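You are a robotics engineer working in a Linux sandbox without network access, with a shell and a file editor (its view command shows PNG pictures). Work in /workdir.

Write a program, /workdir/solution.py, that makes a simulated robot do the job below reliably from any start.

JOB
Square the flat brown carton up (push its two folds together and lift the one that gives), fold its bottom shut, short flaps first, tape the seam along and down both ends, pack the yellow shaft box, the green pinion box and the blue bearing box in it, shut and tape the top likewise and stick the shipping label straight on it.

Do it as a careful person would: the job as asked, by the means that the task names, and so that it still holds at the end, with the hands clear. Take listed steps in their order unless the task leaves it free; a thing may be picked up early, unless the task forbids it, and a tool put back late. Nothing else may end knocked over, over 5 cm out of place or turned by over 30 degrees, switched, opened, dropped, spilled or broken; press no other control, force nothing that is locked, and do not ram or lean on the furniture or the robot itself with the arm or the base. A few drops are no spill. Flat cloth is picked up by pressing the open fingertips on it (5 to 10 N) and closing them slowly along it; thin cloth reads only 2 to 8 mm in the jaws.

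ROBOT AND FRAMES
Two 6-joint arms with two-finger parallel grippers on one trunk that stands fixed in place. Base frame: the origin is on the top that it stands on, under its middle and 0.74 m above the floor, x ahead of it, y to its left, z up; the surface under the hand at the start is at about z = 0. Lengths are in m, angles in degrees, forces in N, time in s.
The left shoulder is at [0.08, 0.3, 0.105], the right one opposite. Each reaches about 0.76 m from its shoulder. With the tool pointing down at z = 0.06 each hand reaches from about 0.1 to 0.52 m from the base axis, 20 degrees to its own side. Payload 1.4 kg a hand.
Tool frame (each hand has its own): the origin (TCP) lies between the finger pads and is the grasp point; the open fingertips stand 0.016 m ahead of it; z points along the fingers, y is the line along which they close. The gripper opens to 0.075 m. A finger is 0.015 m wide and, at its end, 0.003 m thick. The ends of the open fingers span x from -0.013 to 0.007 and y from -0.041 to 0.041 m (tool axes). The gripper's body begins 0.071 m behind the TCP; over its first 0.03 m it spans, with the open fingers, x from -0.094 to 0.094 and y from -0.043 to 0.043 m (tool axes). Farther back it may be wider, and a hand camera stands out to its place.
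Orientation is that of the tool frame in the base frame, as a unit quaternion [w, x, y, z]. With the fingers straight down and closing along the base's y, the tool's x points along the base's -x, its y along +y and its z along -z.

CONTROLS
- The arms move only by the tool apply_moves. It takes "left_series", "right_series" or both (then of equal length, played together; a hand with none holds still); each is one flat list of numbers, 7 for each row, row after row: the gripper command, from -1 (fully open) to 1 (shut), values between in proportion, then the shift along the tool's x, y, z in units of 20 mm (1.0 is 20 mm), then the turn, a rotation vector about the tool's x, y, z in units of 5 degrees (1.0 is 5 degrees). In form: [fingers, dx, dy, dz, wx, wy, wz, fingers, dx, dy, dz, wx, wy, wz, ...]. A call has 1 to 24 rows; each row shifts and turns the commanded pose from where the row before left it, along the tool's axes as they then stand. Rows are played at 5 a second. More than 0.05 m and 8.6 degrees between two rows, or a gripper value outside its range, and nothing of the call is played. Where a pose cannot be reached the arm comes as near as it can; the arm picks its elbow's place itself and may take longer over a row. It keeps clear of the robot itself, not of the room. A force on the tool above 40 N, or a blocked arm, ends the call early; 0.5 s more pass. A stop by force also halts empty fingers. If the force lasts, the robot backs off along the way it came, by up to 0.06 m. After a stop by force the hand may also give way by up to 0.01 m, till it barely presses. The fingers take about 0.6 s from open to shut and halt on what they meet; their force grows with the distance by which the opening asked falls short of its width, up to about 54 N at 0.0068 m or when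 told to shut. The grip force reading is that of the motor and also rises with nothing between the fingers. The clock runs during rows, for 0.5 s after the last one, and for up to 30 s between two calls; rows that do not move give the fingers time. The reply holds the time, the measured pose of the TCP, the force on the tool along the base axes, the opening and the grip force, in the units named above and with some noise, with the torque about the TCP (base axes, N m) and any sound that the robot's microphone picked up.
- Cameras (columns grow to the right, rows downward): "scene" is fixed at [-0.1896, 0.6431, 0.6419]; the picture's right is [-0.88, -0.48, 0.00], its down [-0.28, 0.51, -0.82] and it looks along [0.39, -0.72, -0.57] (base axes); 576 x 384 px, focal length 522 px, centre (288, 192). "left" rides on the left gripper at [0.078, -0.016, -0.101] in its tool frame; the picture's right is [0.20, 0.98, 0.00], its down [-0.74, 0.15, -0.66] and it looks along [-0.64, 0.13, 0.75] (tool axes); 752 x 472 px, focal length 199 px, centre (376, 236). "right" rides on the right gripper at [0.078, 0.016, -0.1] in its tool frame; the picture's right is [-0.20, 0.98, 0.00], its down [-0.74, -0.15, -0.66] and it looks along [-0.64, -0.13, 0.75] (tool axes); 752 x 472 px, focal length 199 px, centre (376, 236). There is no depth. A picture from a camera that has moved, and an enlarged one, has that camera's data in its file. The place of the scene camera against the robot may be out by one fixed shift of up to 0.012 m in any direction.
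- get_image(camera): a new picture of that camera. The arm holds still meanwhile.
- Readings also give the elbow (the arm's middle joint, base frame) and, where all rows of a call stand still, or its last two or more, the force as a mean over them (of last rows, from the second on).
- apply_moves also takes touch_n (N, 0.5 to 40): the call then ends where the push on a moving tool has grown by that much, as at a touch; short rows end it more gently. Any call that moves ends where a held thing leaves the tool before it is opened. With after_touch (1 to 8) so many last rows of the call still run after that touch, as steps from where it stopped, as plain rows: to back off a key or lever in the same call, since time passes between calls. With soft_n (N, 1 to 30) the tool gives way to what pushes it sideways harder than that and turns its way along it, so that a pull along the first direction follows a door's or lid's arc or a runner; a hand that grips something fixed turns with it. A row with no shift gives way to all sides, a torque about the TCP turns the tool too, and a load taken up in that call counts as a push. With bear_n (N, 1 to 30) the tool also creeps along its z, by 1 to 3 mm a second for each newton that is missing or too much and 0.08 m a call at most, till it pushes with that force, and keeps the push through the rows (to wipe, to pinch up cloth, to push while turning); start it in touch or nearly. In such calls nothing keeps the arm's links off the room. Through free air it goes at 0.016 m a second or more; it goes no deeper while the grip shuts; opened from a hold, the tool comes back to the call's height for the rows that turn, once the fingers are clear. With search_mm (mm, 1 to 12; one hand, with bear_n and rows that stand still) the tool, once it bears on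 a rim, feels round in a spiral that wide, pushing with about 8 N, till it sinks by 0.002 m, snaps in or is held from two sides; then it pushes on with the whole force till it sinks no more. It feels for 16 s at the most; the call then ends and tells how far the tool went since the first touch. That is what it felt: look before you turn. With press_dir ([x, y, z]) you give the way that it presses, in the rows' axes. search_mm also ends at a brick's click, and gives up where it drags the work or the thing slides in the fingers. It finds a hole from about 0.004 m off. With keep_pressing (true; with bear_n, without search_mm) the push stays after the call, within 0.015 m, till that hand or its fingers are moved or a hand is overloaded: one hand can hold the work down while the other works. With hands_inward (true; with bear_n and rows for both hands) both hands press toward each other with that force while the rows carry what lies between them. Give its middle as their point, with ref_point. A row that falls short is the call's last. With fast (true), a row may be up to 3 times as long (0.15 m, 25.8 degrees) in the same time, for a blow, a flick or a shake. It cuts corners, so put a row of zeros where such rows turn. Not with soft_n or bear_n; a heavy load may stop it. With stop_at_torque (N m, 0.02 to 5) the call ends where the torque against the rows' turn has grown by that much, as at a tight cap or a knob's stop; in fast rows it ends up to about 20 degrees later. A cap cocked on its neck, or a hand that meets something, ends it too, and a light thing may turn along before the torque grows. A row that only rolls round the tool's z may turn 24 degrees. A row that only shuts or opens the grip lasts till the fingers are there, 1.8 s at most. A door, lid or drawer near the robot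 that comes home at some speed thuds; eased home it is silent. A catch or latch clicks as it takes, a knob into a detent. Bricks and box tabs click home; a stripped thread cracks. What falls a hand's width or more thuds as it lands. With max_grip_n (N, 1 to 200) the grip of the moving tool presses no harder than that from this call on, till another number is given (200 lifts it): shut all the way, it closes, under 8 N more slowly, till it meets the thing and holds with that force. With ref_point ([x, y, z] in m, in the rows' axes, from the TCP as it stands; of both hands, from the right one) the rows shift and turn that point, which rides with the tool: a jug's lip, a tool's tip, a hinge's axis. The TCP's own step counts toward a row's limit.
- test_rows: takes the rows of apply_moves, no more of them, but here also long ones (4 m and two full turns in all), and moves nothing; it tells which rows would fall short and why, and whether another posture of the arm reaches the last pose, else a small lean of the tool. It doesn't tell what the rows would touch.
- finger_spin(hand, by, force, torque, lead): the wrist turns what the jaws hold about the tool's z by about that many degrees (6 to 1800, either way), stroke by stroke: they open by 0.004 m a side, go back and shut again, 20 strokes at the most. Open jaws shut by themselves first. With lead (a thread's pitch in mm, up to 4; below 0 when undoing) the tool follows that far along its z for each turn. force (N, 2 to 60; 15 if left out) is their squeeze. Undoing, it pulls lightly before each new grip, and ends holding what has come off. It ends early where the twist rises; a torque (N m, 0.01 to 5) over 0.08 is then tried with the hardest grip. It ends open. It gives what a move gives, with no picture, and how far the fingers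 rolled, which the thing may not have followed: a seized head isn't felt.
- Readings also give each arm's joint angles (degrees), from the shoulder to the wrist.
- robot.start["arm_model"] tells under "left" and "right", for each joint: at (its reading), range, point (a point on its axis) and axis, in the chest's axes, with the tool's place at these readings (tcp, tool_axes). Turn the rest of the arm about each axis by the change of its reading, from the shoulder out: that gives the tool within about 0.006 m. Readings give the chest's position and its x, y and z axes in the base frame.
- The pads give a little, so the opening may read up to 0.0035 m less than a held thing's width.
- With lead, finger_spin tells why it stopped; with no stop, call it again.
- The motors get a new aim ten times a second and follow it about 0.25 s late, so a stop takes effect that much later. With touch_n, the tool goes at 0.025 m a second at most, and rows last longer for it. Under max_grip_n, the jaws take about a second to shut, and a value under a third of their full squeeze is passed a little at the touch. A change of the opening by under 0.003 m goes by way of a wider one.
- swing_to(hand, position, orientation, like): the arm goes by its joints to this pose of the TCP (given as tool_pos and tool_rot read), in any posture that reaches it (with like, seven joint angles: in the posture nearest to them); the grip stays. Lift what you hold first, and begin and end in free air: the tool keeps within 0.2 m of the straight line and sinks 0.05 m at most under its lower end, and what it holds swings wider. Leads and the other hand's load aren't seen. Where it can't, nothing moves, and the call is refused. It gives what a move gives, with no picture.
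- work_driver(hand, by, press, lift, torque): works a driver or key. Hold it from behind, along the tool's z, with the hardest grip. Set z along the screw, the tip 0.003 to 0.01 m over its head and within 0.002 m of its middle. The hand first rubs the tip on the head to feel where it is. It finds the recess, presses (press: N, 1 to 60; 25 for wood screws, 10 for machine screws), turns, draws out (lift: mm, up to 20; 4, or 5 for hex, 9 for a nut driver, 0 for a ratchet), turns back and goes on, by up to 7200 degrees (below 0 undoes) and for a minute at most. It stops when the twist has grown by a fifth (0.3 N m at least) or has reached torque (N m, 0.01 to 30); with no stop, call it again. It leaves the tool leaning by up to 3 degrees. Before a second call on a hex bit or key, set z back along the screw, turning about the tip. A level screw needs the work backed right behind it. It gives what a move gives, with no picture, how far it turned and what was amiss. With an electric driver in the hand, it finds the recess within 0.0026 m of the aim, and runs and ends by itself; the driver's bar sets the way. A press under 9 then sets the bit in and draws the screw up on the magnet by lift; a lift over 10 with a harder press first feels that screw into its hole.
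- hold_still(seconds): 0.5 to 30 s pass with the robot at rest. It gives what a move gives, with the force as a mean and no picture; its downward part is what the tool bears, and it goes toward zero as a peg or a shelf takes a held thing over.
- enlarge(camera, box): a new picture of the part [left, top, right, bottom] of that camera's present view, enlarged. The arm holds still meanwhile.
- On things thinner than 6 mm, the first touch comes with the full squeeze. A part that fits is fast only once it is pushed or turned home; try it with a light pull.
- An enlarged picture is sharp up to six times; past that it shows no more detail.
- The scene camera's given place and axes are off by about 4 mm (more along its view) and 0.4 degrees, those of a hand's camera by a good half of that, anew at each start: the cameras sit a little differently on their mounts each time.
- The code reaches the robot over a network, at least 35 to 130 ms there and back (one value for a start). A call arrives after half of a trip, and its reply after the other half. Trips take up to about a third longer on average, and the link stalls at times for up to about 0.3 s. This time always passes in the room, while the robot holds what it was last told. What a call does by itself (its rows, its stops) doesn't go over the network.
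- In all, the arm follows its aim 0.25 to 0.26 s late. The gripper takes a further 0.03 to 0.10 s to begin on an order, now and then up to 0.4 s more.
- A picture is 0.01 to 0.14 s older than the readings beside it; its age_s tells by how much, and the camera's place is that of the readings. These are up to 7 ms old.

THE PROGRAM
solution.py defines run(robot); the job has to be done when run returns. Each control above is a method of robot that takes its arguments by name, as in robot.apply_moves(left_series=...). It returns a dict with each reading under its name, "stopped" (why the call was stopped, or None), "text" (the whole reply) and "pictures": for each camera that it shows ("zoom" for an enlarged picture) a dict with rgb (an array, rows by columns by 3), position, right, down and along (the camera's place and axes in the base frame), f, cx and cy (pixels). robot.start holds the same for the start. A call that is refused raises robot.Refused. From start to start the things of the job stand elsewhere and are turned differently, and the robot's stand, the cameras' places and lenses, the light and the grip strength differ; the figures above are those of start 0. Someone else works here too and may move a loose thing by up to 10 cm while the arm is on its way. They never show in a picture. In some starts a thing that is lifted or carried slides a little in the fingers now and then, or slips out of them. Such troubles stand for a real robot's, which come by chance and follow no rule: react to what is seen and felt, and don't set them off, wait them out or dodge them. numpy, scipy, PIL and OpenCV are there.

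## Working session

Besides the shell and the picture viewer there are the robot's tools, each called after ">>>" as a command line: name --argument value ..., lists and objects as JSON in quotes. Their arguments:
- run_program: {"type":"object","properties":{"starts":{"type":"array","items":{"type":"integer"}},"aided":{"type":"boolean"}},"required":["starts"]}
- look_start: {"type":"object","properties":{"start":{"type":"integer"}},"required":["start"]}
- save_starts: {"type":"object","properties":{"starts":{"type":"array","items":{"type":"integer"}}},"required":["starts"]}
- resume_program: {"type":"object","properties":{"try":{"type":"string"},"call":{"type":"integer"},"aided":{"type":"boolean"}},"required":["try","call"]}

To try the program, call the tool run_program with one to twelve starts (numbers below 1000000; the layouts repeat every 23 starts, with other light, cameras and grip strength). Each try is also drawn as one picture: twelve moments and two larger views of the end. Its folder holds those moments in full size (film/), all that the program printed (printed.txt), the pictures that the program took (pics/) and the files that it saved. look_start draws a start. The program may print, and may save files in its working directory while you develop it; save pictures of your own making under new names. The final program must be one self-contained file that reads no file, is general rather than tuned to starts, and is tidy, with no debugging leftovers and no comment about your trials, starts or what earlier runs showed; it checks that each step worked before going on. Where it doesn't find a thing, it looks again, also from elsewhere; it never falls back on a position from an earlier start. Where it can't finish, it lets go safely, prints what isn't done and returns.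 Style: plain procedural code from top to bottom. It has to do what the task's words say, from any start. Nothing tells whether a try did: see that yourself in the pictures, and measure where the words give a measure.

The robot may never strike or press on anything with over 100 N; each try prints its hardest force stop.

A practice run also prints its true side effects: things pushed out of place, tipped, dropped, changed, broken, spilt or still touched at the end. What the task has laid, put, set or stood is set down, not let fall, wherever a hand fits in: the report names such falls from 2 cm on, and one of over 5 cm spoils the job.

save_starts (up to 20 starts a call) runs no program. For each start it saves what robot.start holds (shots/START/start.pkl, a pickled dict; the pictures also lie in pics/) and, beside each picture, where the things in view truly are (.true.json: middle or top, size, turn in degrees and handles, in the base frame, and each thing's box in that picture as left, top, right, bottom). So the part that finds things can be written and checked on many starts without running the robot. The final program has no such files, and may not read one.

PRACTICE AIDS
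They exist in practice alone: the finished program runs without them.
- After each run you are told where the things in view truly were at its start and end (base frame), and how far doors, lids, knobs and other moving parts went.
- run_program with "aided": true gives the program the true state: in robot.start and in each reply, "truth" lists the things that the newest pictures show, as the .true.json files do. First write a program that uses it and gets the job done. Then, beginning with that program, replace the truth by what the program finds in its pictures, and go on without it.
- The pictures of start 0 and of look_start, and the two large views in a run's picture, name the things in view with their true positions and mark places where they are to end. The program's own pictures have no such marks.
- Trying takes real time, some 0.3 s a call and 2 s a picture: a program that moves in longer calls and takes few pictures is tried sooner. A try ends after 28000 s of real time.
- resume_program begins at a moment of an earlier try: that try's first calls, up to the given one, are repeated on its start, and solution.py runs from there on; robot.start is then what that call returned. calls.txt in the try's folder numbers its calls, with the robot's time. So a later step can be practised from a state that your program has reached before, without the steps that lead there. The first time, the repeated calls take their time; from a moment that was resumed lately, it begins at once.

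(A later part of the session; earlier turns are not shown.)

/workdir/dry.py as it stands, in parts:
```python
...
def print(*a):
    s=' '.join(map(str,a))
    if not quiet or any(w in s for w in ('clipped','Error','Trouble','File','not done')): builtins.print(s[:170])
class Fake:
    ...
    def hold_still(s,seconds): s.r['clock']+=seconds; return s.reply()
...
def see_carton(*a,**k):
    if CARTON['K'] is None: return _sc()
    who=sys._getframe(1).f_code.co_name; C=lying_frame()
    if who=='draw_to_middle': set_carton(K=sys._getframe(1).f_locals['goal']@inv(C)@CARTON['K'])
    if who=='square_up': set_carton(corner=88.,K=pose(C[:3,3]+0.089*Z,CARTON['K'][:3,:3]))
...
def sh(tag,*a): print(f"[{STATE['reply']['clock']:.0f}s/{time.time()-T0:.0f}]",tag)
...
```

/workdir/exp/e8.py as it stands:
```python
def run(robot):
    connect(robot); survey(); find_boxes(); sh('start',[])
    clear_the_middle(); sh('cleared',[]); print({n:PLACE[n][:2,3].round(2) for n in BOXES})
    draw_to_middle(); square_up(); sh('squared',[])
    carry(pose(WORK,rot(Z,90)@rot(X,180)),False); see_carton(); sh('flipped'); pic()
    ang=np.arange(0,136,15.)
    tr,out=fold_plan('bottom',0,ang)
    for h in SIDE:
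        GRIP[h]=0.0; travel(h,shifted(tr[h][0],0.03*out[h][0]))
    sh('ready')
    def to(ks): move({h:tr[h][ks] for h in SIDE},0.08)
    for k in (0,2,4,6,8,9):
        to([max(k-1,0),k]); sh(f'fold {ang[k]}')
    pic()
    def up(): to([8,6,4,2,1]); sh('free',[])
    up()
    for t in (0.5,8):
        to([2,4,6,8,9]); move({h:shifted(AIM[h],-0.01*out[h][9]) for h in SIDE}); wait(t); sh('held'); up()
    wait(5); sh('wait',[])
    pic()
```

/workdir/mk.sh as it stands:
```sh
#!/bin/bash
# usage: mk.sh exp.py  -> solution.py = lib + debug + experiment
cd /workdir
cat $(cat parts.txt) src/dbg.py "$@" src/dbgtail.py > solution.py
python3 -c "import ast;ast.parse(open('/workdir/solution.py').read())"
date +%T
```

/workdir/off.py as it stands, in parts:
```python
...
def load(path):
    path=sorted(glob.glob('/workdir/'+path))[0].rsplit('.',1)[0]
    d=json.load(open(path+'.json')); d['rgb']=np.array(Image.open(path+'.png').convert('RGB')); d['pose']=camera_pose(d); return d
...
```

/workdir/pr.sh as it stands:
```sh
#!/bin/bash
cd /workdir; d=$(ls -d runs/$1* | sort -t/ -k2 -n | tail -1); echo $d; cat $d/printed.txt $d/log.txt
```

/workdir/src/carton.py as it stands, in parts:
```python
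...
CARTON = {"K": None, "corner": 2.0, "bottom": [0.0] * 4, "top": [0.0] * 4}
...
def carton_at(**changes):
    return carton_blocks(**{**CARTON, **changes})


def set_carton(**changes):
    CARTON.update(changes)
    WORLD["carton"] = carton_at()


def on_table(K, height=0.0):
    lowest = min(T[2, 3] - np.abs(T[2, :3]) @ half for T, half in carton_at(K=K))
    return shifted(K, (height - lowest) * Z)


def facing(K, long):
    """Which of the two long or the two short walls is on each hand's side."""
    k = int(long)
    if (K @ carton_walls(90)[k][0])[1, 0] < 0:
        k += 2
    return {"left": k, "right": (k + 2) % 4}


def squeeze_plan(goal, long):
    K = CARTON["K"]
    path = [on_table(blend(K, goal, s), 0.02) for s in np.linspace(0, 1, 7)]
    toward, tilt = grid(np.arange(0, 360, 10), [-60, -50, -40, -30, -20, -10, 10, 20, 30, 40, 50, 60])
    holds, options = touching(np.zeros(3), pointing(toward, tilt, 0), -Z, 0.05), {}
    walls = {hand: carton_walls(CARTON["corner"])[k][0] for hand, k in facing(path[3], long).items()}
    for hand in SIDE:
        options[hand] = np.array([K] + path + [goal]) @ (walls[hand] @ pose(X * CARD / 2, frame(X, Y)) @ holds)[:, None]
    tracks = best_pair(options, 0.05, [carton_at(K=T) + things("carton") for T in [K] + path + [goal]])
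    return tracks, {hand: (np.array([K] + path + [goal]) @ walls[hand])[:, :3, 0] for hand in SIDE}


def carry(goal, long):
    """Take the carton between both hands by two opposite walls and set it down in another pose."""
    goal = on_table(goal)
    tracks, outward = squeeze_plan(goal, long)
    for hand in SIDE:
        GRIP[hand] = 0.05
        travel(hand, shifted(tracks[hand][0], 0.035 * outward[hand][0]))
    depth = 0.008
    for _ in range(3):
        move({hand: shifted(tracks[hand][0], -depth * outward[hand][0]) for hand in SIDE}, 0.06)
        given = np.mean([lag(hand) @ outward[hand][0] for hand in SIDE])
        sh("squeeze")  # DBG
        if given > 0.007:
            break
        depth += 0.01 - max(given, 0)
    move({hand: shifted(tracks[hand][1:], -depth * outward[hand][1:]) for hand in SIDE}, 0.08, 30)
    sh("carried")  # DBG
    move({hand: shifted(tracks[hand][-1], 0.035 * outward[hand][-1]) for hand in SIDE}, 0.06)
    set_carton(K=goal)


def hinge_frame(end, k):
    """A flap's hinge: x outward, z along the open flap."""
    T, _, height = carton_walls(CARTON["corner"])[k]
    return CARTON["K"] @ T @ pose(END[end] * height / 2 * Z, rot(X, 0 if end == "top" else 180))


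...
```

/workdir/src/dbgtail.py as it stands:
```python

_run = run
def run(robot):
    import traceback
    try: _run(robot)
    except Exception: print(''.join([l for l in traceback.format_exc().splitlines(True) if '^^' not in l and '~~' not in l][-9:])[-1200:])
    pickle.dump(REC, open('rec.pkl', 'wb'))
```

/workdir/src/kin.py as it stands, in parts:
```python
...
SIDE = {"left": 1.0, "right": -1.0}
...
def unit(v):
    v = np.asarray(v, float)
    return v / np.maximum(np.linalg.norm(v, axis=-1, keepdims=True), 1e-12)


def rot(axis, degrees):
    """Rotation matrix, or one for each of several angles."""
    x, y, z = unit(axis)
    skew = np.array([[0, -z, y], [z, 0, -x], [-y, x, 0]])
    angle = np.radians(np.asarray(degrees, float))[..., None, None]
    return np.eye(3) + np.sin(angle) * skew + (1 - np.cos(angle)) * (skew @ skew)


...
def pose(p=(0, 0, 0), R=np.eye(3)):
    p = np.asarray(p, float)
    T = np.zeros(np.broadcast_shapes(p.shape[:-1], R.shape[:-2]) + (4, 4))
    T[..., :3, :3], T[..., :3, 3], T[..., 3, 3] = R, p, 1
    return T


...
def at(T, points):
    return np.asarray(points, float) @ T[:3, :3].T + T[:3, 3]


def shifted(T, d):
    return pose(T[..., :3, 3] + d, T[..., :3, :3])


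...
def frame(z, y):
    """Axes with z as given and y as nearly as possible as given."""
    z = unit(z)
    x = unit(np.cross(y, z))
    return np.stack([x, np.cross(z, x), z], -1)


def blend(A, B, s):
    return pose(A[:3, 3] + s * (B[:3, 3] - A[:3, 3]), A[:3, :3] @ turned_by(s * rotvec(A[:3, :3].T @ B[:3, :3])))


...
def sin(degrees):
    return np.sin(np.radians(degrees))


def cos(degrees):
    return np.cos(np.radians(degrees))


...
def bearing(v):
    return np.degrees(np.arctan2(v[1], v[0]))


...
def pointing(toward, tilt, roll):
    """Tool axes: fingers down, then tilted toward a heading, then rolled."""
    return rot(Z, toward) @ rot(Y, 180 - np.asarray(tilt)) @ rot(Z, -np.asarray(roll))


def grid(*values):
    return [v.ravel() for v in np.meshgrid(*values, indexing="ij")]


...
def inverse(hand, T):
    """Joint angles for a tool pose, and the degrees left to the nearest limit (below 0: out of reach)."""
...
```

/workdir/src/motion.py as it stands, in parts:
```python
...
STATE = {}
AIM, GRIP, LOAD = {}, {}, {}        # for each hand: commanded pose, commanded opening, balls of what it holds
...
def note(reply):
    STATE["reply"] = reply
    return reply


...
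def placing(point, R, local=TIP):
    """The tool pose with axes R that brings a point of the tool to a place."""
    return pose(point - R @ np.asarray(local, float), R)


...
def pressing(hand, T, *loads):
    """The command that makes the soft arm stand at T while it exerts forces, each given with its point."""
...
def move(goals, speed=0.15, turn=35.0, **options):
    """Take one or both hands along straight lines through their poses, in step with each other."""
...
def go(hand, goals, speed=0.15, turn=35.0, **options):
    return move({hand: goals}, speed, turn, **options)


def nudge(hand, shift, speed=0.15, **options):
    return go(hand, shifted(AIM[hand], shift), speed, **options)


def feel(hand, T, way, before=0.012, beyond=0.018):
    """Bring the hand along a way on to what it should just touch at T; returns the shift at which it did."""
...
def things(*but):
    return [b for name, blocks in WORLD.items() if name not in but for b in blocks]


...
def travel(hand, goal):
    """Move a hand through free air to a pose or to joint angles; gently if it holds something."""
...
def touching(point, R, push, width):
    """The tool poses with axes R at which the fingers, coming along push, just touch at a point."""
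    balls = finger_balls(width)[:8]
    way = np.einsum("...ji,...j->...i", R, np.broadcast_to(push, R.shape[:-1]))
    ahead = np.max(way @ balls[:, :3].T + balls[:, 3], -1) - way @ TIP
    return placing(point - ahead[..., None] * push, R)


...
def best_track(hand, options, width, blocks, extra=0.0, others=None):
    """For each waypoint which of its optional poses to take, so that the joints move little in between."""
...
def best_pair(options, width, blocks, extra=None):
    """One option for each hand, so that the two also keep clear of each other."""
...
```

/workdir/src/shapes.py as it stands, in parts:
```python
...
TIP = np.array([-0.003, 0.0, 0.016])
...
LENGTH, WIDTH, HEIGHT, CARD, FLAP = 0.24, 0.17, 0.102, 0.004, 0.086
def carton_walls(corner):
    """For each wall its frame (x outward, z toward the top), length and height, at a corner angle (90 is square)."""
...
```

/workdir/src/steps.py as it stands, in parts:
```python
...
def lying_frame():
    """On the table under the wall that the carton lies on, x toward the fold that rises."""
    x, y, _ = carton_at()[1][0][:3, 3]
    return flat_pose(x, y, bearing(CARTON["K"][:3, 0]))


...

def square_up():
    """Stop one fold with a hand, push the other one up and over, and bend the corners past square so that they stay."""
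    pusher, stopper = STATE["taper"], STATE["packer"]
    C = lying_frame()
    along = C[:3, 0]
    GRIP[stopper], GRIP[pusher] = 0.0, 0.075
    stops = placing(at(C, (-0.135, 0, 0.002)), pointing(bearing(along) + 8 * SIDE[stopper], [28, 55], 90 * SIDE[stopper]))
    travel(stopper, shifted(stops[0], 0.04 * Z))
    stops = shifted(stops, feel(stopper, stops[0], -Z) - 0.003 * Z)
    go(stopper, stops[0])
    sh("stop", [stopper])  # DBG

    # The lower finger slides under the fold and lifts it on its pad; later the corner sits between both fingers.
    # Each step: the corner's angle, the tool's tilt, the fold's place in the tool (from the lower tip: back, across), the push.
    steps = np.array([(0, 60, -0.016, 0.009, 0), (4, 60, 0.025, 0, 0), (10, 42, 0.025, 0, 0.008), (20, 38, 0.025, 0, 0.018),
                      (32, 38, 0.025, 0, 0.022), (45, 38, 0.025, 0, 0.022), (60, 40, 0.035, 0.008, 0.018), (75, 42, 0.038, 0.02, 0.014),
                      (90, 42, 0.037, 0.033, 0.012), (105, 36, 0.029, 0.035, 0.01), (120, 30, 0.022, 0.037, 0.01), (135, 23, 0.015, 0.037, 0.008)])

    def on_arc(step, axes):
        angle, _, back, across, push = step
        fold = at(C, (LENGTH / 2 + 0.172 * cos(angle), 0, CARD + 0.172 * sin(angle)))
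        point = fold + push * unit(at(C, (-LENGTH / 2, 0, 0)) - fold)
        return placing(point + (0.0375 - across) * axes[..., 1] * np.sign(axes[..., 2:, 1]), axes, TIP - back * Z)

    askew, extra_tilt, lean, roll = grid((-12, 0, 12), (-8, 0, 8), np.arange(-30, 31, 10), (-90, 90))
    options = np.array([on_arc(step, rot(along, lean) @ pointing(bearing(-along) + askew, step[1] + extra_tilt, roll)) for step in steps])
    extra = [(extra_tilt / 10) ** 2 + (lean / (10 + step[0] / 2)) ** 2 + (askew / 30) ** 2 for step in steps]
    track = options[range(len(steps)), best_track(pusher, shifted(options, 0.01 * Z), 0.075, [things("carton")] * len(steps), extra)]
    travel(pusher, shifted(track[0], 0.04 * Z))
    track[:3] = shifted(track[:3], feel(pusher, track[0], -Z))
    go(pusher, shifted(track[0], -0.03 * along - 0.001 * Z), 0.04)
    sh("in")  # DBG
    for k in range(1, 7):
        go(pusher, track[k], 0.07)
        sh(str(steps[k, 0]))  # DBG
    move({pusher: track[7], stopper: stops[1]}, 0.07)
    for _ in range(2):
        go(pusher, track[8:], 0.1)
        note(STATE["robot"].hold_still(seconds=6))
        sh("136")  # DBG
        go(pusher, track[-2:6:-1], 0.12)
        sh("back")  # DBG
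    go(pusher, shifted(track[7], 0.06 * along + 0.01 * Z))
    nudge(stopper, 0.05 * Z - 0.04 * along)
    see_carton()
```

```bash
cd /workdir && ./pr.sh | grep -vE "touch|pair|dragged" | cut -c1-420
```

```text
runs/028_start5
TRIAL 0 28 0 0.0075
 | 25 c2.0 z7 F-0 [207 -2.] | 32 c2.0 z7 F1 [205 -4.] | 38 c2.0 z12 F1 [204 -5.] | 45 c2.0 z17 F2 [203 -7.] | 55 c2.0 z20 F4 [201 -6.] | 65 c2.0 z22 F7 [200 -7.] | 75 c2.1 z24 F8 [199 -7.] | 85 c2.2 z27 F10 [197 -7.] | 95 c10.0 z29 F11 [195 -18.] [-204.   18.]
[104s/77] after: | K[0.26 0.018 0.007] yaw90 up-y~0 c2 b[0?,0,0,0] t[0?,0,0,0]
TRIAL 0 36 0 0.0082
 | 25 c2.0 z7 F2 [207 -2.] | 32 c2.2 z7 F2 [206 -5.] | 38 c3.6 z12 F2 [205 -7.] [-206.    8.]
[119s/101] after: | K[0.26 0.01 0.007] yaw90 up-y~0 c2 b[0?,0,0,0] t[0?,0,0,0]
TRIAL 0 18 0 0.0068
 | 25 c2.0 z7 F2 [211 0.] | 32 c2.0 z7 F1 [202 -3.] | 38 c2.0 z7 F0 [197 -15.] | 45 c2.0 z7 F1 [189 -26.] | 55 c2.0 z7 F2 [178 -37.] | 65 c2.0 z7 F-0 [165 -42.] | 75 c2.0 z7 F1 [156 -48.] | 85 c2.0 z7 F1 [145 -53.] | 95 c2.0 z7 F0 [136 -56.] [-215.    6.]
[142s/134] after: | K[0.26 0.009 0.007] yaw90 up-y~0 c2 b[0?,0,0,0] t[0?,0,0,0]
TRIAL 0.06 30 0 0.0098
 | 25 c2.0 z7 F1 [207 -4.] | 32 c2.0 z7 F1 [206 -5.] | 38 c2.0 z7 F0 [202 -17.] | 45 c2.0 z7 F-0 [194 -29.] | 55 c2.0 z7 F1 [183 -37.] | 65 c2.0 z7 F1 [173 -44.] | 75 c2.0 z7 F0 [162 -51.] | 85 c2.0 z7 F1 [152 -55.] | 95 c2.0 z7 F0 [142 -58.] [-205.    6.]
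[183s/199] after: | K[0.258 0.021 0.007] yaw90 up-y~0 c2 b[0?,0,0,0] t[0?,0,0,0]
TRIAL 0 30 180 -0.0001
 | 25 c2.0 z7 F6 [217 6.] | 32 c2.0 z7 F8 [216 5.] | 38 c2.5 z7 F6 [215 -0.] | 45 c5.5 z12 F9 [213 -6.] [-204.   12.]
[203s/231] after: | K[0.259 0.011 0.007] yaw87 up-y~0 c2 b[0?,0,0,0] t[0?,0,0,0]
   settle left 0.008 1.8
TRIAL 0 42 180 0.0119
 | 25 c2.0 z6 F2 [205 -6.] | 32 c2.0 z7 F2 [196 -9.] | 38 c2.0 z7 F1 [189 -20.] | 45 c2.0 z7 F1 [184 -33.] | 55 c2.0 z7 F-0 [173 -42.] | 65 c2.0 z7 F-0 [165 -48.] | 75 c2.0 z7 F0 [155 -54.] | 85 c2.0 z7 F1 [143 -58.] | 95 c2.0 z7 F2 [134 -62.] [-208.    6.]
[227s/263] after: | K[0.258 0.004 0.007] yaw87 up-y~0 c2 b[0?,0,0,0] t[0?,0,0,0]
   settle right 0.008 1.5
TRIAL 0 12 90 0.0015
 | 25 c2.0 z7 F2 [202 5.] | 32 c2.1 z7 F1 [201 2.] | 38 c3.2 z12 F3 [200 -0.] | 45 c3.5 z18 F4 [199 -2.] | 55 c4.6 z22 F5 [198 -3.] [-205.   10.]
[264s/325] after: | K[0.26 0.018 0.007] yaw92 up-y~0 c2 b[0?,0,0,0] t[0?,0,0,0]
```

```bash
cd /workdir && python3 - <<'E'
s=open('src/steps.py').read()
a=s.index("def square_up")
s=s[:a]+'''def square_up():
    """Stop one fold with a hand, push the other one up and over, and bend the corners past square so that they stay."""
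    pusher, stopper = STATE["taper"], STATE["packer"]
    C = lying_frame()
    along = C[:3, 0]
    GRIP[stopper] = GRIP[pusher] = 0.0
    stops = placing(at(C, (-0.133, 0, 0.002)), pointing(bearing(along) + 5 * SIDE[stopper], [22, 40], 90 * SIDE[stopper]))
    travel(stopper, shifted(stops[0], 0.04 * Z))
    stops = shifted(stops, feel(stopper, stops[0], -Z) - 0.004 * Z)
    go(stopper, stops[0])
    sh("stop", [stopper])  # DBG

    angles = np.array([2, 5, 10, 20, 32, 45, 60, 75, 90, 105, 120, 135])
    folds = at(C, np.column_stack([LENGTH / 2 + 0.172 * cos(angles), 0 * angles, CARD + 0.172 * sin(angles)]))
    ways = unit(at(C, (-LENGTH / 2, 0, 0)) - folds)
    pushes = np.interp(angles, (2, 5, 10, 60, 90, 135), (5, 8, 12, 11, 9, 8))[:, None] * ways
    askew, tilt, lean, roll = grid((-10, 0, 10), np.arange(-10, 31, 5), np.arange(-30, 31, 10), (-90, 90))
    axes = rot(along, lean) @ pointing(bearing(-along) + askew, tilt, roll)
    options = placing((folds + 0.005 * along)[:, None], axes, TIP - 0.01 * Z)
    extra = [((tilt - np.interp(a, (10, 75), (10, -5))) / (6 + a / 4)) ** 2 + (lean / (10 + a)) ** 2 + (askew / 30) ** 2 for a in angles]
    track = options[range(len(angles)), best_track(pusher, shifted(options, 0.01 * (Z + along)), 0.0, [things("carton")] * len(angles), extra)]
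    beside = shifted(track[0], 0.012 * along)
    travel(pusher, shifted(beside, 0.04 * Z))
    track = shifted(track, feel(pusher, beside, -Z) + 0.0015 * Z)
    track = shifted(track, feel(pusher, track[0], -along, 0.012, 0.04))
    pressed = np.array([pressing(pusher, T, (at(T, TIP), push)) for T, push in zip(track, pushes)])
    sh("in")  # DBG
    for k in range(8):
        go(pusher, pressed[k], 0.06)
        sh(str(angles[k]))  # DBG
    move({pusher: pressed[8], stopper: stops[1]}, 0.07)
    for _ in range(2):
        go(pusher, pressed[9:], 0.1)
        note(STATE["robot"].hold_still(seconds=6))
        sh("136")  # DBG
        go(pusher, track[-2:7:-1], 0.12)
        sh("back")  # DBG
    go(pusher, shifted(track[8], 0.1 * along))
    nudge(stopper, 0.05 * Z - 0.04 * along)
    see_carton()
'''
open('src/steps.py','w').write(s)
E
./mk.sh exp/e8.py; for s in 5 ; do python3 dry.py $s | grep -E "track|clip|Trou|Err|pair|clock"; done
```

```text
00:04:34
   pair 513 198 cost -0.12 0.05 room 0.136
   track left [189 189 189 189 173 159 157 155 155 169 169 169] [0.  0.  0.  0.1 0.1 0.2 0.2 0.3 0.3 0.3 0.2 0.2]
   pair 375 297 cost 0.28 0.98 room 0.254
   pair 387 202 cost 0.39 0.36 room 0.079
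5 clock 162 calls 87 cpu 2
```

>>> resume_program --try "021_start5" --call 42 --aided true

```text
start 5: the program ran to its end; ended at 193 s after 71 calls; force stops 0; side effects: spares carton right bottom is still touched; spares carton left bottom is still touched; picture: runs/029_start5/film.png
truly, at the start (base frame, m): flat brown carton middle [0.316, 0.24, 0.002], turned 101.0 degrees; yellow shaft box middle [0.191, 0.015, 0.017], turned -5.0 degrees; flat brown carton inside top [0.359, 0.249, 0.089], turned 101.0 degrees; green pinion box middle [0.181, -0.083, 0.015], turned -57.0 degrees; blue bearing box middle [0.326, -0.017, 0.01], turned 109.0 degrees; shipping label middle [0.085, 0.606, 0.075], turned 89.0 degrees; flat brown carton front bottom flap middle [0.408, 0.258, 0.002], turned to 0.0 degrees (shut 90.0, open 0.0); flat brown carton left bottom flap middle [0.411, 0.223, 0.009], turned to 0.0 degrees (shut 90.0, open 0.0); flat brown carton left wall middle [0.322, 0.206, 0.009], turned to 2.0 degrees (shut 90.0, open 0.0); flat brown carton back bottom flap middle [0.374, 0.425, 0.012], turned to 0.0 degrees (shut 90.0, open 0.0); flat brown carton back wall middle [0.282, 0.407, 0.012], turned to 178.0 degrees (shut 90.0, open 0.0); flat brown carton front top flap middle [0.224, 0.222, 0.002], turned to 0.0 degrees (shut 90.0, open 0.0); flat brown carton left top flap middle [0.234, 0.188, 0.009], turned to 0.0 degrees (shut 90.0, open 0.0); flat brown carton back top flap middle [0.19, 0.388, 0.012], turned to 0.0 degrees (shut 90.0, open 0.0); red tape gun middle [0.264, 0.67, 0.029], turned -90.0 degrees
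truly, at the end (base frame, m): flat brown carton inside top [0.292, 0.118, 0.089], turned 91.0 degrees; shipping label middle [0.085, 0.606, 0.075], turned 89.0 degrees; flat brown carton right bottom flap middle [0.336, 0.179, 0.064], turned to 2.0 degrees (shut 90.0, open 0.0); flat brown carton left bottom flap middle [0.341, -0.062, 0.063], turned to 1.4 degrees (shut 90.0, open 0.0); flat brown carton right wall middle [0.246, 0.178, 0.065], turned to 135.0 degrees (shut 90.0, open 0.0); flat brown carton front bottom flap middle [0.341, 0.119, 0.002], turned to 0.1 degrees (shut 90.0, open 0.0); flat brown carton left wall middle [0.251, -0.064, 0.063], turned to 135.0 degrees (shut 90.0, open 0.0); flat brown carton back bottom flap middle [0.344, -0.001, 0.126], turned to -1.3 degrees (shut 90.0, open 0.0); flat brown carton back wall middle [0.25, -0.003, 0.126], turned to 45.0 degrees (shut 90.0, open 0.0); flat brown carton right top flap middle [0.156, 0.175, 0.064], turned to 1.5 degrees (shut 90.0, open 0.0); flat brown carton left top flap middle [0.161, -0.066, 0.063], turned to 0.7 degrees (shut 90.0, open 0.0); flat brown carton front top flap middle [0.153, 0.115, 0.002], turned to 0.0 degrees (shut 90.0, open 0.0); flat brown carton back top flap middle [0.156, -0.005, 0.126], turned to -0.9 degrees (shut 90.0, open 0.0)
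truly, parts that move: flat brown carton front bottom flap turns from 90 (shut) to 0 (open) degrees: 0 at the start, -1 to 2.7 on the way, 0.1 at the end; flat brown carton left bottom flap turns from 90 (shut) to 0 (open) degrees: 0 at the start, 0 to 5.6 on the way, 1.4 at the end; flat brown carton left wall turns from 90 (shut) to 0 (open) degrees: 2 at the start, 2 to 135 on the way, 135 at the end; flat brown carton back bottom flap turns from 90 (shut) to 0 (open) degrees: 0 at the start, -2.2 to 1.3 on the way, -1.3 at the end; flat brown carton back wall turns from 90 (shut) to 0 (open) degrees: 178 at the start, 45 to 178 on the way, 45 at the end; flat brown carton front top flap turns from 90 (shut) to 0 (open) degrees: 0 at the start, 0 to 1.9 on the way, 0 at the end; flat brown carton left top flap turns from 90 (shut) to 0 (open) degrees: 0 at the start, 0 to 3.5 on the way, 0.7 at the end; flat brown carton back top flap turns from 90 (shut) to 0 (open) degrees: 0 at the start, -1 to 0 on the way, -0.9 at the end
```

```bash
cd /workdir && ./pr.sh | cut -c1-200
```

```text
runs/029_start5
[62s/5] start: | K[0.252 0.06 0.007] yaw104 up-y~0 c2 b[0?,0,0,0] t[0?,0,0,0]
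[62s/5] cleared: | K[0.252 0.06 0.007] yaw104 up-y~0 c2 b[0?,0,0,0] t[0?,0,0,0]
{'yellow shaft box': array([ 0.27, -0.37]), 'green pinion box': array([ 0.3 , -0.29]), 'blue bearing box': array([ 0.2, -0.3])}
   pair 505 92 cost -0.12 -0.02 room 0.105
   touch [-0.0019 -0.002 ] True
   touch [0.0002 0.0011] True
[77s/29] dragged: l[0.303 0.127 0.02 ] e[1 2 10] 1d F[-1 1 -1] r[0.278 -0.154 0.009] e[17 14 10] 5d F[0 1 3] | K[0.248 0.021 0.007] yaw92 up-y~0 c2 b[0?,0,0,0] t[0?,0,0,0]
   touch [0.0011 0.0008] True
[85s/38] stop: r[0.256 -0.197 0.001] e[-1 -1 3] 0d F[-1 -1 3] | K[0.248 0.022 0.007] yaw92 up-y~0 c2 b[0?,0,0,0] t[0?,0,0,0]
   track left [189 189 189 189 173 173 157 155 169 169 169 169] [0.  0.  0.1 0.1 0.1 0.2 0.3 0.3 0.3 0.3 0.2 0.2]
   touch [-0.0012 -0.0012] True
   touch [0.0226 0.022 ] True
[95s/56] in: l[0.238 0.21 0.006] e[-3 4 4] 2d F[1 0 0] r[0.256 -0.197 0.001] e[-1 -1 4] 0d F[0 -1 1] | K[0.248 0.009 0.007] yaw92 up-y~0 c2 b[0?,0,0,0] t[0?,0,0,0]
[96s/58] 2: l[0.241 0.205 0.007] e[-5 15 -1] 5d F[-1 4 0] r[0.256 -0.197 0.001] e[-1 -1 4] 0d F[0 -2 1] | K[0.25 0.008 0.007] yaw92 up-y~0 c2 b[0?,0,0,0] t[0?,0,0,0]
[97s/60] 5: l[0.241 0.204 0.015] e[-8 27 -6] 7d F[0 7 -2] r[0.256 -0.197 0.001] e[-1 -1 3] 0d F[1 -2 2] | K[0.249 0.008 0.011] yaw92 up-y~1 c2 b[0?,0,0,0] t[0?,0,0,0]
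[98s/62] 10: l[0.245 0.202 0.031] e[-8 42 -10] 11d F[-2 11 -1] r[0.256 -0.198 0. ] e[-2 -2 3] 0d F[0 -2 5] | K[0.251 0.007 0.019] yaw91 up-y~3 c2 b[0?,0,0,0] t[0?,0,0,0]
[99s/65] 20: l[0.244 0.198 0.057] e[-9 44 -11] 12d F[-2 12 -2] r[0.256 -0.198 0. ] e[-2 -2 3] 1d F[0 -3 4] | K[0.251 0.005 0.032] yaw92 up-y~7 c2 b[0?,0,0,0] t[0?,0,0,0]
[101s/68] 32: l[0.244 0.188 0.09 ] e[-13 54 -10] 14d F[2 11 3] r[0.256 -0.198 0.001] e[-1 -3 3] 1d F[1 -1 3] | K[0.25 0.001 0.047] yaw92 up-y~11 c2 b[0?,0,0,0] t[0?,0,0,0]
[102s/70] 45: l[0.242 0.178 0.121] e[-15 68 -7] 17d F[1 15 3] r[0.256 -0.199 0.001] e[-1 -3 3] 1d F[0 -3 4] | K[0.249 -0.003 0.063] yaw92 up-y~16 c2 b[0?,0,0,0] t[0?,0,0,0]
[104s/73] 60: l[0.235 0.164 0.146] e[-22 95 -6] 22d F[-2 16 4] r[0.256 -0.199 0. ] e[-1 -4 3] 1d F[0 -3 5] | K[0.245 -0.008 0.075] yaw93 up-y~19 c2 b[0?,0,0,0] t[0?,0,0,0]
[105s/75] 75: l[0.232 0.153 0.167] e[-19 120 2] 27d F[0 20 7] r[0.256 -0.2 0. ] e[-1 -4 3] 1d F[0 -4 4] | K[0.245 -0.012 0.084] yaw93 up-y~22 c2 b[0?,0,0,0] t[0?,0,0,0]
[116s/96] 136: l[0.251 -0.053 0.131] e[1 58 23] 11d F[-1 9 11] r[0.256 -0.208 0. ] e[-1 -13 3] 3d F[-1 -9 4] | K[0.259 -0.107 0.081] yaw90 up-y~6 c135 b[0?,1,2,-0] t[0?,0,4,-1]
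[118s/101] back: l[0.248 0.039 0.173] e[-5 0 3] 1d F[1 -2 1] r[0.259 -0.2 0.001] e[2 -4 4] 2d F[1 0 1] | K[0.258 -0.069 0.089] yaw90 up-y~0 c94 b[0?,1,1,-0] t[0?,0,1,-1]
[127s/118] 136: l[0.25 -0.055 0.142] e[0 57 34] 9d F[-2 11 14] r[0.26 -0.201 0. ] e[3 -6 3] 2d F[1 -5 0] | K[0.26 -0.097 0.077] yaw90 up-y~4 c135 b[0?,1,2,-0] t[0?,0,4,-1]
[129s/123] back: l[0.249 0.038 0.173] e[-3 -2 3] 0d F[1 -2 0] r[0.26 -0.201 0.001] e[3 -5 3] 2d F[0 -6 4] | K[0.26 -0.058 0.088] yaw90 up-y~0 c97 b[0?,1,1,-0] t[0?,0,1,-1]
[132s/128] squared: | K[0.26 -0.052 0.088] yaw90 up-y~0 c93 b[0?,1,1,-0] t[0?,0,1,-1]
   pair 388 297 cost 0.27 1.03 room 0.253
[139s/139] squeeze: l[0.26 0.068 0.09 ] e[-1 3 2] 1d F[5 8 0] r[0.26 -0.178 0.092] e[0 -6 4] 1d F[0 -6 0] | K[0.26 -0.051 0.089] yaw90 up-y~0 c92 b[0?,1,1,-0] t[0?,0,1,-1]
[140s/141] squeeze: l[0.26 0.068 0.09 ] e[-1 8 2] 3d F[3 14 2] r[0.26 -0.177 0.092] e[0 -11 3] 1d F[1 -15 4] | K[0.26 -0.051 0.089] yaw90 up-y~0 c92 b[0?,1,1,-0] t[0?,0,1,-1]
[145s/149] carried: l[0.259 0.124 0.136] e[9 12 -1] 6d F[0 6 2] r[0.255 -0.121 0.138] e[5 -7 1] 3d F[-1 -5 1] | K[0.253 0.003 0.09 ] yaw91 up-y~2 c85 b[0?,1,1,-0] t[0?,2,1,-1]
[147s/151] flipped: l[0.243 0.159 0.14 ] e[-5 -1 3] 1d F[-1 0 0] r[0.252 -0.162 0.139] e[0 0 2] 0d F[0 4 -1] | K[0.247 0. 0.089] yaw92 up-y~0 c85 b[0?,1,1,-0] t[0?,1,1,-1]
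   pair 272 357 cost 1.78 1.72 room 0.073
   settle left 0.007 0.8
[154s/164] ready: l[0.352 0.168 0.088] e[3 -1 4] 1d F[-2 0 1] r[0.357 -0.154 0.094] e[-1 -1 2] 0d F[2 -1 0] | K[0.25 -0.002 0.09 ] yaw91 up-y~2 c87 b[0,2,1,1] t[0?,1,1,-1]
[155s/166] fold 0.0: l[0.352 0.14 0.089] e[1 0 2] 1d F[-1 1 0] r[0.358 -0.128 0.089] e[0 -5 0] 1d F[1 -2 1] | K[0.251 -0.014 0.09 ] yaw91 up-y~2 c96 b[1,2,6,1] t[0?,1,1,-1]
[156s/169] fold 30.0: l[0.351 0.14 0.094] e[0 32 4] 5d F[-2 11 3] r[0.362 -0.114 0.085] e[10 -21 -1] 4d F[4 -12 2] | K[0.251 -0.002 0.088] yaw92 up-y~2 c103 b[1,2,4,1] t[0?,1,1,-1]
[158s/172] fold 60.0: l[0.334 0.143 0.099] e[1 63 6] 12d F[2 18 8] r[0.352 -0.108 0.076] e[20 -37 -8] 8d F[2 -23 0] | K[0.233 0.016 0.084] yaw94 up-y~3 c113 b[1,3,5,0] t[0?,1,1,-1]
[159s/174] fold 90.0: l[0.296 0.141 0.095] e[-5 77 1] 17d F[4 15 10] r[0.319 -0.096 0.068] e[15 -36 -16] 9d F[3 -18 -2] | K[0.199 0.052 0.074] yaw95 up-y~3 c135 b[2,-0,4,-2] t[0?,-0,1,-1]
[160s/176] fold 120.0: l[0.279 0.134 0.101] e[6 68 8] 16d F[4 14 11] r[0.308 -0.097 0.071] e[30 -35 -12] 10d F[10 -21 0] | K[0.191 0.051 0.075] yaw94 up-y~3 c133 b[3,-1,5,-2] t[0?,-0,1,-1]
[161s/178] fold 135.0: l[0.271 0.132 0.102] e[11 61 9] 14d F[5 10 12] r[0.299 -0.1 0.075] e[34 -33 -9] 11d F[10 -19 1] | K[0.186 0.05 0.077] yaw92 up-y~3 c132 b[4,-1,5,-2] t[0?,0,1,-1]
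[164s/183] free: | K[0.235 0.032 0.069] yaw97 up-y~2 c135 b[2,-0,4,-1] t[1,0,1,-1?]
[169s/193] held: l[0.298 0.122 0.108] e[46 44 16] 16d F[7 10 10] r[0.304 -0.109 0.077] e[45 -34 -8] 14d F[7 -19 3] | K[0.216 0.062 0.066] yaw84 up-y~0 c133 b[3,-1,4,-2] t[2,0,1,-1?]
[172s/200] free: | K[0.25 0.054 0.064] yaw91 up-y~0 c135 b[3,-1,2,-1] t[1,0,1,-1]
[184s/223] held: l[0.3 0.126 0.105] e[47 48 12] 17d F[9 11 8] r[0.307 -0.106 0.083] e[49 -31 -2] 14d F[6 -18 6] | K[0.218 0.067 0.064] yaw85 up-y~0 c135 b[3,-0,5,-2] t[2,0,1,-1?]
[187s/230] free: | K[0.248 0.057 0.064] yaw91 up-y~0 c135 b[2,0,1,-1] t[2,0,1,-1]
[193s/240] wait: | K[0.248 0.057 0.064] yaw91 up-y~0 c135 b[2,0,1,-1] t[2,0,1,-1]
```

```bash
cd /workdir && ls runs/029_start5/film runs/029_start5/pics; cat exp/e7.py; cut -c1-220 runs/019_start19/log.txt | head -20; python3 - <<'E'
exec(open('/workdir/off.py').read())
for h,c,A,T,F,M,why in pickle.load(open('/workdir/runs/029_start5/rec.pkl','rb')):
    if 139.5<c<146: print(h,round(c,1),A[:3,3].round(3),'z',A[:3,2].round(2),'y',A[:3,1].round(2),inverse(h,A)[0].round(0),(inverse(h,T)[0]-inverse(h,A)[0]).round(0))
E
```

```text
runs/029_start5/film:
00_61s.png
01_68s.png
02_74s.png
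03_86s.png
04_99s.png
05_105s.png
06_127s.png
07_135s.png
08_147s.png
09_164s.png
10_175s.png
11_193s.png

runs/029_start5/pics:
054_left.json
054_left.png
055_right.json
055_right.png
056_scene.json
056_scene.png
113_scene.json
113_scene.png
114_zoom.json
114_zoom.png
125_zoom.json
125_zoom.png
139_zoom.json
139_zoom.png
def run(robot):
    connect(robot); take('scene'); K=sync(); sh('start')
    GRIP['right']=0.0; GRIP['left']=0.06
    nudge('right',[0,-0.03,0.08])
    carry(pose([0.25,0,0],rot(Z,45)@rot(X,180)),False); sync(); sh('flipped'); pic()
    carry(pose([0.25,0,0],rot(Z,20)@rot(X,180)),True); sync(); sh('yawed'); pic()
    ang=np.arange(0,136,15.)
    tr,out=fold_plan('bottom',0,ang)
    for h in SIDE:
        GRIP[h]=0.0; travel(h,shifted(tr[h][0],0.03*out[h][0]))
    sh('ready'); pic()
    def to(ks): move({h:tr[h][ks] for h in SIDE},0.08)
    for k in (0,2,4,6,8,9):
        to([max(k-1,0),k]); sh(f'fold {ang[k]}')
    pic()
    def up(): to([8,6,4,2,1]); sh('free',[])
    up()
    for t in (0.5,8,0.5):
        to([2,4,6,8,9]); move({h:shifted(AIM[h],-0.01*out[h][9]) for h in SIDE}); wait(t); sh('held'); up()
    pic()
[162s/126] start: l[0.242 0.291 0.062] e[0 0 0] 0d F[1 0 1] w0.0601 r[0.252 -0.126 0.003] e[0 0 0] 0d F[0 -1 0] w0.0000 | K[0.247 0.002 0.088] yaw88 up-y~0 c94 b[-0,1,-0,0] t[-1,1,-0,1]
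   pair 131 76 cost 0.25 0.46 room 0.252
[173s/141] squeeze: l[0.255 0.132 0.085] e[4 9 -3] 2d F[2 4 0] r[0.247 -0.119 0.092] e[3 -3 3] 1d F[0 -2 2] | K[0.248 0.004 0.089] yaw89 up-y~0 c91 b[-0,1,-0,0] t[-1,1,-0,1]
[174s/142] squeeze: l[0.251 0.134 0.08 ] e[1 15 -8] 4d F[3 7 1] r[0.248 -0.116 0.092] e[3 -4 3] 1d F[4 -8 3] | K[0.246 0.006 0.089] yaw90 up-y~0 c89 b[-0,1,-0,0] t[-1,1,-0,1]
[179s/151] carried: l[0.341 0.087 0.142] e[8 4 5] 2d F[1 1 2] r[0.17 -0.082 0.147] e[1 -2 10] 2d F[-1 0 2] | K[0.245 0.016 0.137] yaw57 up-z~0 c70 b[0,1,-0,0] t[-1,1,-0,1?]
[180s/153] flipped: l[0.356 0.111 0.137] e[-8 -7 0] 1d F[-1 0 0] r[0.152 -0.101 0.14 ] e[14 14 3] 1d F[1 -2 0] | K[0.244 0.015 0.137] yaw57 up-z~0 c70 b[0,1,-0,0?] t[-1,1,-0,1]
   pair 411 309 cost 0.16 0.36 room 0.181
clipped right [ 0.334 -0.091  0.141] [10. 37. 87. 90. 75. 19.] -1.8
[197s/179] squeeze: l[0.187 0.081 0.139] e[-6 -2 3] 2d F[-3 2 1] r[0.314 -0.04 0.138] e[19 12 2] 1d F[3 -3 1] | K[0.249 0.016 0.137] yaw57 up-z~0 c69 b[0,1,-0,0] t[-1,1,-0?,1]
[198s/181] squeeze: l[0.19 0.083 0.139] e[-6 3 3] 3d F[-4 5 4] r[0.314 -0.039 0.138] e[21 11 2] 2d F[8 -5 0] | K[0.25 0.018 0.136] yaw56 up-z~0 c68 b[0,1,-0,0] t[-1,1,-0?,0]
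[201s/189] carried: l[0.259 0.089 0.141] e[7 8 4] 6d F[0 5 4] r[0.267 -0.071 0.139] e[18 11 2] 2d F[-1 -10 4] | K[0.252 0.009 0.136] yaw24 up-z~0 c56 b[0,1,-0,1] t[-1,1,-0?,-0]
[203s/192] yawed: l[0.23 0.115 0.139] e[-6 -9 2] 1d F[0 -2 2] r[0.275 -0.109 0.141] e[11 16 4] 1d F[0 1 1] | K[0.244 0.005 0.137] yaw20 up-z~0 c65 b[0,1,-0,1] t[-1,1,-0?,-0]
   pair 1246 216 cost 1.58 0.90 room 0.080
[212s/210] ready: l[0.402 0.037 0.241] e[-4 -4 -3] 1d F[0 1 -1] r[0.108 -0.018 0.253] e[13 14 10] 2d F[-1 2 3] | K[0.244 -0.02 0.137] yaw9 up-z~0 c78 b[1,1,-0,1] t[-1,1?,-0,-0]
[214s/214] fold 0.0: l[0.377 0.041 0.242] e[2 -3 -2] 2d F[3 1 1] r[0.133 -0.02 0.249] e[8 15 5] 2d F[-2 0 1] | K[0.254 -0.03 0.137] yaw16 up-z~0 c90 b[4,1,7,1] t[-1,1?,-0,-0]
[215s/217] fold 30.0: l[0.363 0.054 0.245] e[22 6 3] 7d F[7 4 2] r[0.153 -0.022 0.245] e[-2 15 7] 5d F[-7 -2 5] | K[0.273 -0.022 0.136] yaw23 up-z~0 c105 b[4,1,22,-4] t[-1,1?,-0,-0]
[216s/220] fold 60.0: l[0.352 0.062 0.246] e[41 11 26] 13d F[11 8 4] r[0.172 -0.029 0.233] e[-7 11 15] 6d F[-10 -5 11] | K[0.276 -0.031 0.136] yaw28 up-z~0 c104 b[2,1,43,-11] t[-1,1?,-0,-2]
[218s/223] fold 90.0: l[0.352 0.066 0.241] e[53 15 53] 18d F[12 10 8] r[0.186 -0.034 0.222] e[-3 6 32] 5d F[-14 -10 17] | K[0.283 -0.037 0.136] yaw31 up-z~0 c101 b[2,1,55,-14] t[-1,1?,-0,-8]
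[219s/226] fold 120.0: l[0.362 0.066 0.223] e[58 15 64] 19d F[9 12 9] r[0.2 -0.035 0.212] e[16 5 52] 7d F[-12 -12 18] | K[0.291 -0.041 0.136] yaw32 up-z~0 c97 b[5,1,66,-12] t[-1,1?,-0,-11]
[220s/228] fold 135.0: l[0.368 0.063 0.21 ] e[56 13 64] 19d F[7 14 11] r[0.204 -0.034 0.209] e[26 5 61] 9d F[-12 -14 18] | K[0.292 -0.042 0.136] yaw31 up-z~0 c96 b[9,1,70,-11] t[-1,1?,-0,-11]
left 140.1 [0.263 0.075 0.091] z [-0.27 -0.93 -0.27] y [ 0.64  0.04 -0.77] [-17.  11. 124.  40. -74. -32.] [ 1. -2.  1.  2.  2.  1.]
right 140.1 [ 0.266 -0.177  0.099] z [-0.32  0.8  -0.51] y [ 0.87  0.02 -0.5 ] [ -9.  15. 125.  80.  48. -77.] [-2. -1. -1.  2. -2.  1.]
left 145.1 [0.248 0.128 0.139] z [ 0.27 -0.93 -0.26] y [0.76 0.04 0.64] [-16. -55. 161.  11. -54. -64.] [ 1. -2. -1.  3.  5.  1.]
right 145.1 [ 0.239 -0.125  0.143] z [ 0.51  0.8  -0.32] y [0.5  0.03 0.87] [  7. -51. 168.   1.  46. -93.] [-1. -2. -1.  3. -2.  1.]
```

```bash
cd /workdir
python3 - <<'E'
s=open('src/carton.py').read()
a=s.index("def squeeze_plan"); b=s.index("def hinge_frame")
s=s[:a]+'''def squeeze_plan(goal, long):
    K = CARTON["K"]
    path = np.array([K] + [on_table(blend(K, goal, s), 0.02) for s in np.linspace(0, 1, 7)] + [goal])
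    toward, tilt = grid(np.arange(0, 360, 10), [-56, -49, -42, -35, -28, 28, 35, 42, 49, 56])
    holds, options, outward = touching(np.zeros(3), pointing(toward, tilt, 0), -Z, 0.06), {}, {}
    for hand, k in facing(path[4], long).items():
        walls = path @ carton_walls(CARTON["corner"])[k][0]
        options[hand], outward[hand] = walls @ (pose(X * CARD / 2, frame(X, Y)) @ holds)[:, None], walls[:, :3, 0]
    extra = 0.4 * sin(toward) ** 4 + ((np.abs(tilt) - 45) / 35) ** 2
    return best_pair(options, 0.06, [carton_at(K=T) + things("carton") for T in path], dict.fromkeys(SIDE, extra)), outward


def carry(goal, long):
    """Take the carton between both hands by two opposite walls and set it down in another pose."""
    goal = on_table(goal)
    tracks, outward = squeeze_plan(goal, long)
    for hand in SIDE:
        GRIP[hand] = 0.06
        travel(hand, shifted(tracks[hand][0], 0.03 * outward[hand][0]))
    pressed = {hand: [pressing(hand, shifted(T, -0.006 * out), (at(T, TIP), -6 * out)) for T, out in zip(tracks[hand], outward[hand])]
               for hand in SIDE}
    move({hand: [tracks[hand][0], pressed[hand][0]] for hand in SIDE}, 0.06)
    sh("squeeze")  # DBG
    move({hand: pressed[hand][1:5] for hand in SIDE}, 0.06, 22)
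    sh("half")  # DBG
    move({hand: pressed[hand][5:] for hand in SIDE}, 0.06, 22)
    sh("carried")  # DBG
    move({hand: [tracks[hand][-1], shifted(tracks[hand][-1], 0.03 * outward[hand][-1])] for hand in SIDE}, 0.06)
    set_carton(K=goal)


'''+s[b:]
open('src/carton.py','w').write(s)
s=open('src/steps.py').read()
s=s.replace("options = placing((folds + 0.005 * along)[:, None], axes, TIP - 0.01 * Z)","options = placing((folds + 0.003 * along)[:, None], axes, TIP - 0.003 * Z)")
s=s.replace("np.interp(a, (10, 75), (10, -5))","np.interp(a, (10, 75), (25, 0))")
s=s.replace("track = shifted(track, feel(pusher, beside, -Z) + 0.0015 * Z)","track = shifted(track, feel(pusher, beside, -Z, 0.006, 0.024) + 0.006 * Z)")
s=s.replace("(5, 8, 12, 11, 9, 8)","(5, 7, 10, 10, 7, 5)")
s=s.replace("""    for _ in range(2):
        go(pusher, pressed[9:], 0.1)""","""    for _ in range(1):
        go(pusher, pressed[9:], 0.1)""").replace("hold_still(seconds=6)","hold_still(seconds=10)")
open('src/steps.py','w').write(s)
E
./mk.sh exp/e8.py; for s in 5 ; do python3 dry.py $s | grep -E "track|clip|Trou|Err|pair|clock"; done
```

```text
00:10:14
   pair 513 198 cost -0.12 0.05 room 0.136
   track left [231 231 231 217 201 187 171 169 169 169 169 169] [0.1 0.1 0.1 0.1 0.1 0.2 0.2 0.3 0.2 0.2 0.2 0.1]
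   pair 137 246 cost 0.49 1.24 room 0.248
   pair 387 202 cost 0.39 0.36 room 0.079
5 clock 157 calls 83 cpu 2
```

>>> resume_program --try "021_start5" --call 42 --aided true

```text
start 5: the program ran to its end; ended at 185 s after 68 calls; force stops 0; side effects: none; picture: runs/030_start5/film.png
truly, at the start (base frame, m): flat brown carton middle [0.316, 0.24, 0.002], turned 101.0 degrees; yellow shaft box middle [0.191, 0.015, 0.017], turned -5.0 degrees; flat brown carton inside top [0.359, 0.249, 0.089], turned 101.0 degrees; green pinion box middle [0.181, -0.083, 0.015], turned -57.0 degrees; blue bearing box middle [0.326, -0.017, 0.01], turned 109.0 degrees; shipping label middle [0.085, 0.606, 0.075], turned 89.0 degrees; flat brown carton front bottom flap middle [0.408, 0.258, 0.002], turned to 0.0 degrees (shut 90.0, open 0.0); flat brown carton left bottom flap middle [0.411, 0.223, 0.009], turned to 0.0 degrees (shut 90.0, open 0.0); flat brown carton left wall middle [0.322, 0.206, 0.009], turned to 2.0 degrees (shut 90.0, open 0.0); flat brown carton back bottom flap middle [0.374, 0.425, 0.012], turned to 0.0 degrees (shut 90.0, open 0.0); flat brown carton back wall middle [0.282, 0.407, 0.012], turned to 178.0 degrees (shut 90.0, open 0.0); flat brown carton front top flap middle [0.224, 0.222, 0.002], turned to 0.0 degrees (shut 90.0, open 0.0); flat brown carton left top flap middle [0.234, 0.188, 0.009], turned to 0.0 degrees (shut 90.0, open 0.0); flat brown carton back top flap middle [0.19, 0.388, 0.012], turned to 0.0 degrees (shut 90.0, open 0.0); red tape gun middle [0.264, 0.67, 0.029], turned -90.0 degrees
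truly, at the end (base frame, m): flat brown carton middle [0.356, -0.094, 0.136], turned 84.0 degrees; flat brown carton inside top [0.269, -0.085, 0.181], turned 84.0 degrees; shipping label middle [0.085, 0.606, 0.075], turned 89.0 degrees; flat brown carton left bottom flap middle [0.262, -0.172, 0.21], turned to 50.9 degrees (shut 90.0, open 0.0); flat brown carton back bottom flap middle [0.182, -0.073, 0.23], turned to -1.4 degrees (shut 90.0, open 0.0); flat brown carton right bottom flap middle [0.281, 0.032, 0.226], turned to 7.9 degrees (shut 90.0, open 0.0); flat brown carton front bottom flap middle [0.355, -0.094, 0.23], turned to 0.5 degrees (shut 90.0, open 0.0); flat brown carton left wall middle [0.257, -0.205, 0.136], turned to 88.6 degrees (shut 90.0, open 0.0); flat brown carton back wall middle [0.183, -0.073, 0.136], turned to 91.4 degrees (shut 90.0, open 0.0); flat brown carton right wall middle [0.281, 0.038, 0.136], turned to 88.6 degrees (shut 90.0, open 0.0); flat brown carton left top flap middle [0.258, -0.204, 0.046], turned to 1.3 degrees (shut 90.0, open 0.0); flat brown carton right top flap middle [0.281, 0.039, 0.046], turned to -1.3 degrees (shut 90.0, open 0.0); flat brown carton back top flap middle [0.18, -0.073, 0.043], turned to -4.1 degrees (shut 90.0, open 0.0); flat brown carton front top flap middle [0.351, -0.093, 0.043], turned to 5.5 degrees (shut 90.0, open 0.0)
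truly, parts that move: flat brown carton front bottom flap turns from 90 (shut) to 0 (open) degrees: 0 at the start, 0 to 0.5 on the way, 0.5 at the end; flat brown carton left bottom flap turns from 90 (shut) to 0 (open) degrees: 0 at the start, 0 to 108.7 on the way, 50.9 at the end; flat brown carton left wall turns from 90 (shut) to 0 (open) degrees: 2 at the start, 2 to 135 on the way, 88.6 at the end; flat brown carton back bottom flap turns from 90 (shut) to 0 (open) degrees: 0 at the start, -2.5 to 0 on the way, -1.4 at the end; flat brown carton back wall turns from 90 (shut) to 0 (open) degrees: 178 at the start, 45 to 178 on the way, 91.4 at the end; flat brown carton front top flap turns from 90 (shut) to 0 (open) degrees: 0 at the start, 0 to 5.9 on the way, 5.5 at the end; flat brown carton left top flap turns from 90 (shut) to 0 (open) degrees: 0 at the start, 0 to 3.9 on the way, 1.3 at the end; flat brown carton back top flap turns from 90 (shut) to 0 (open) degrees: 0 at the start, -17.6 to 0 on the way, -4.1 at the end
```

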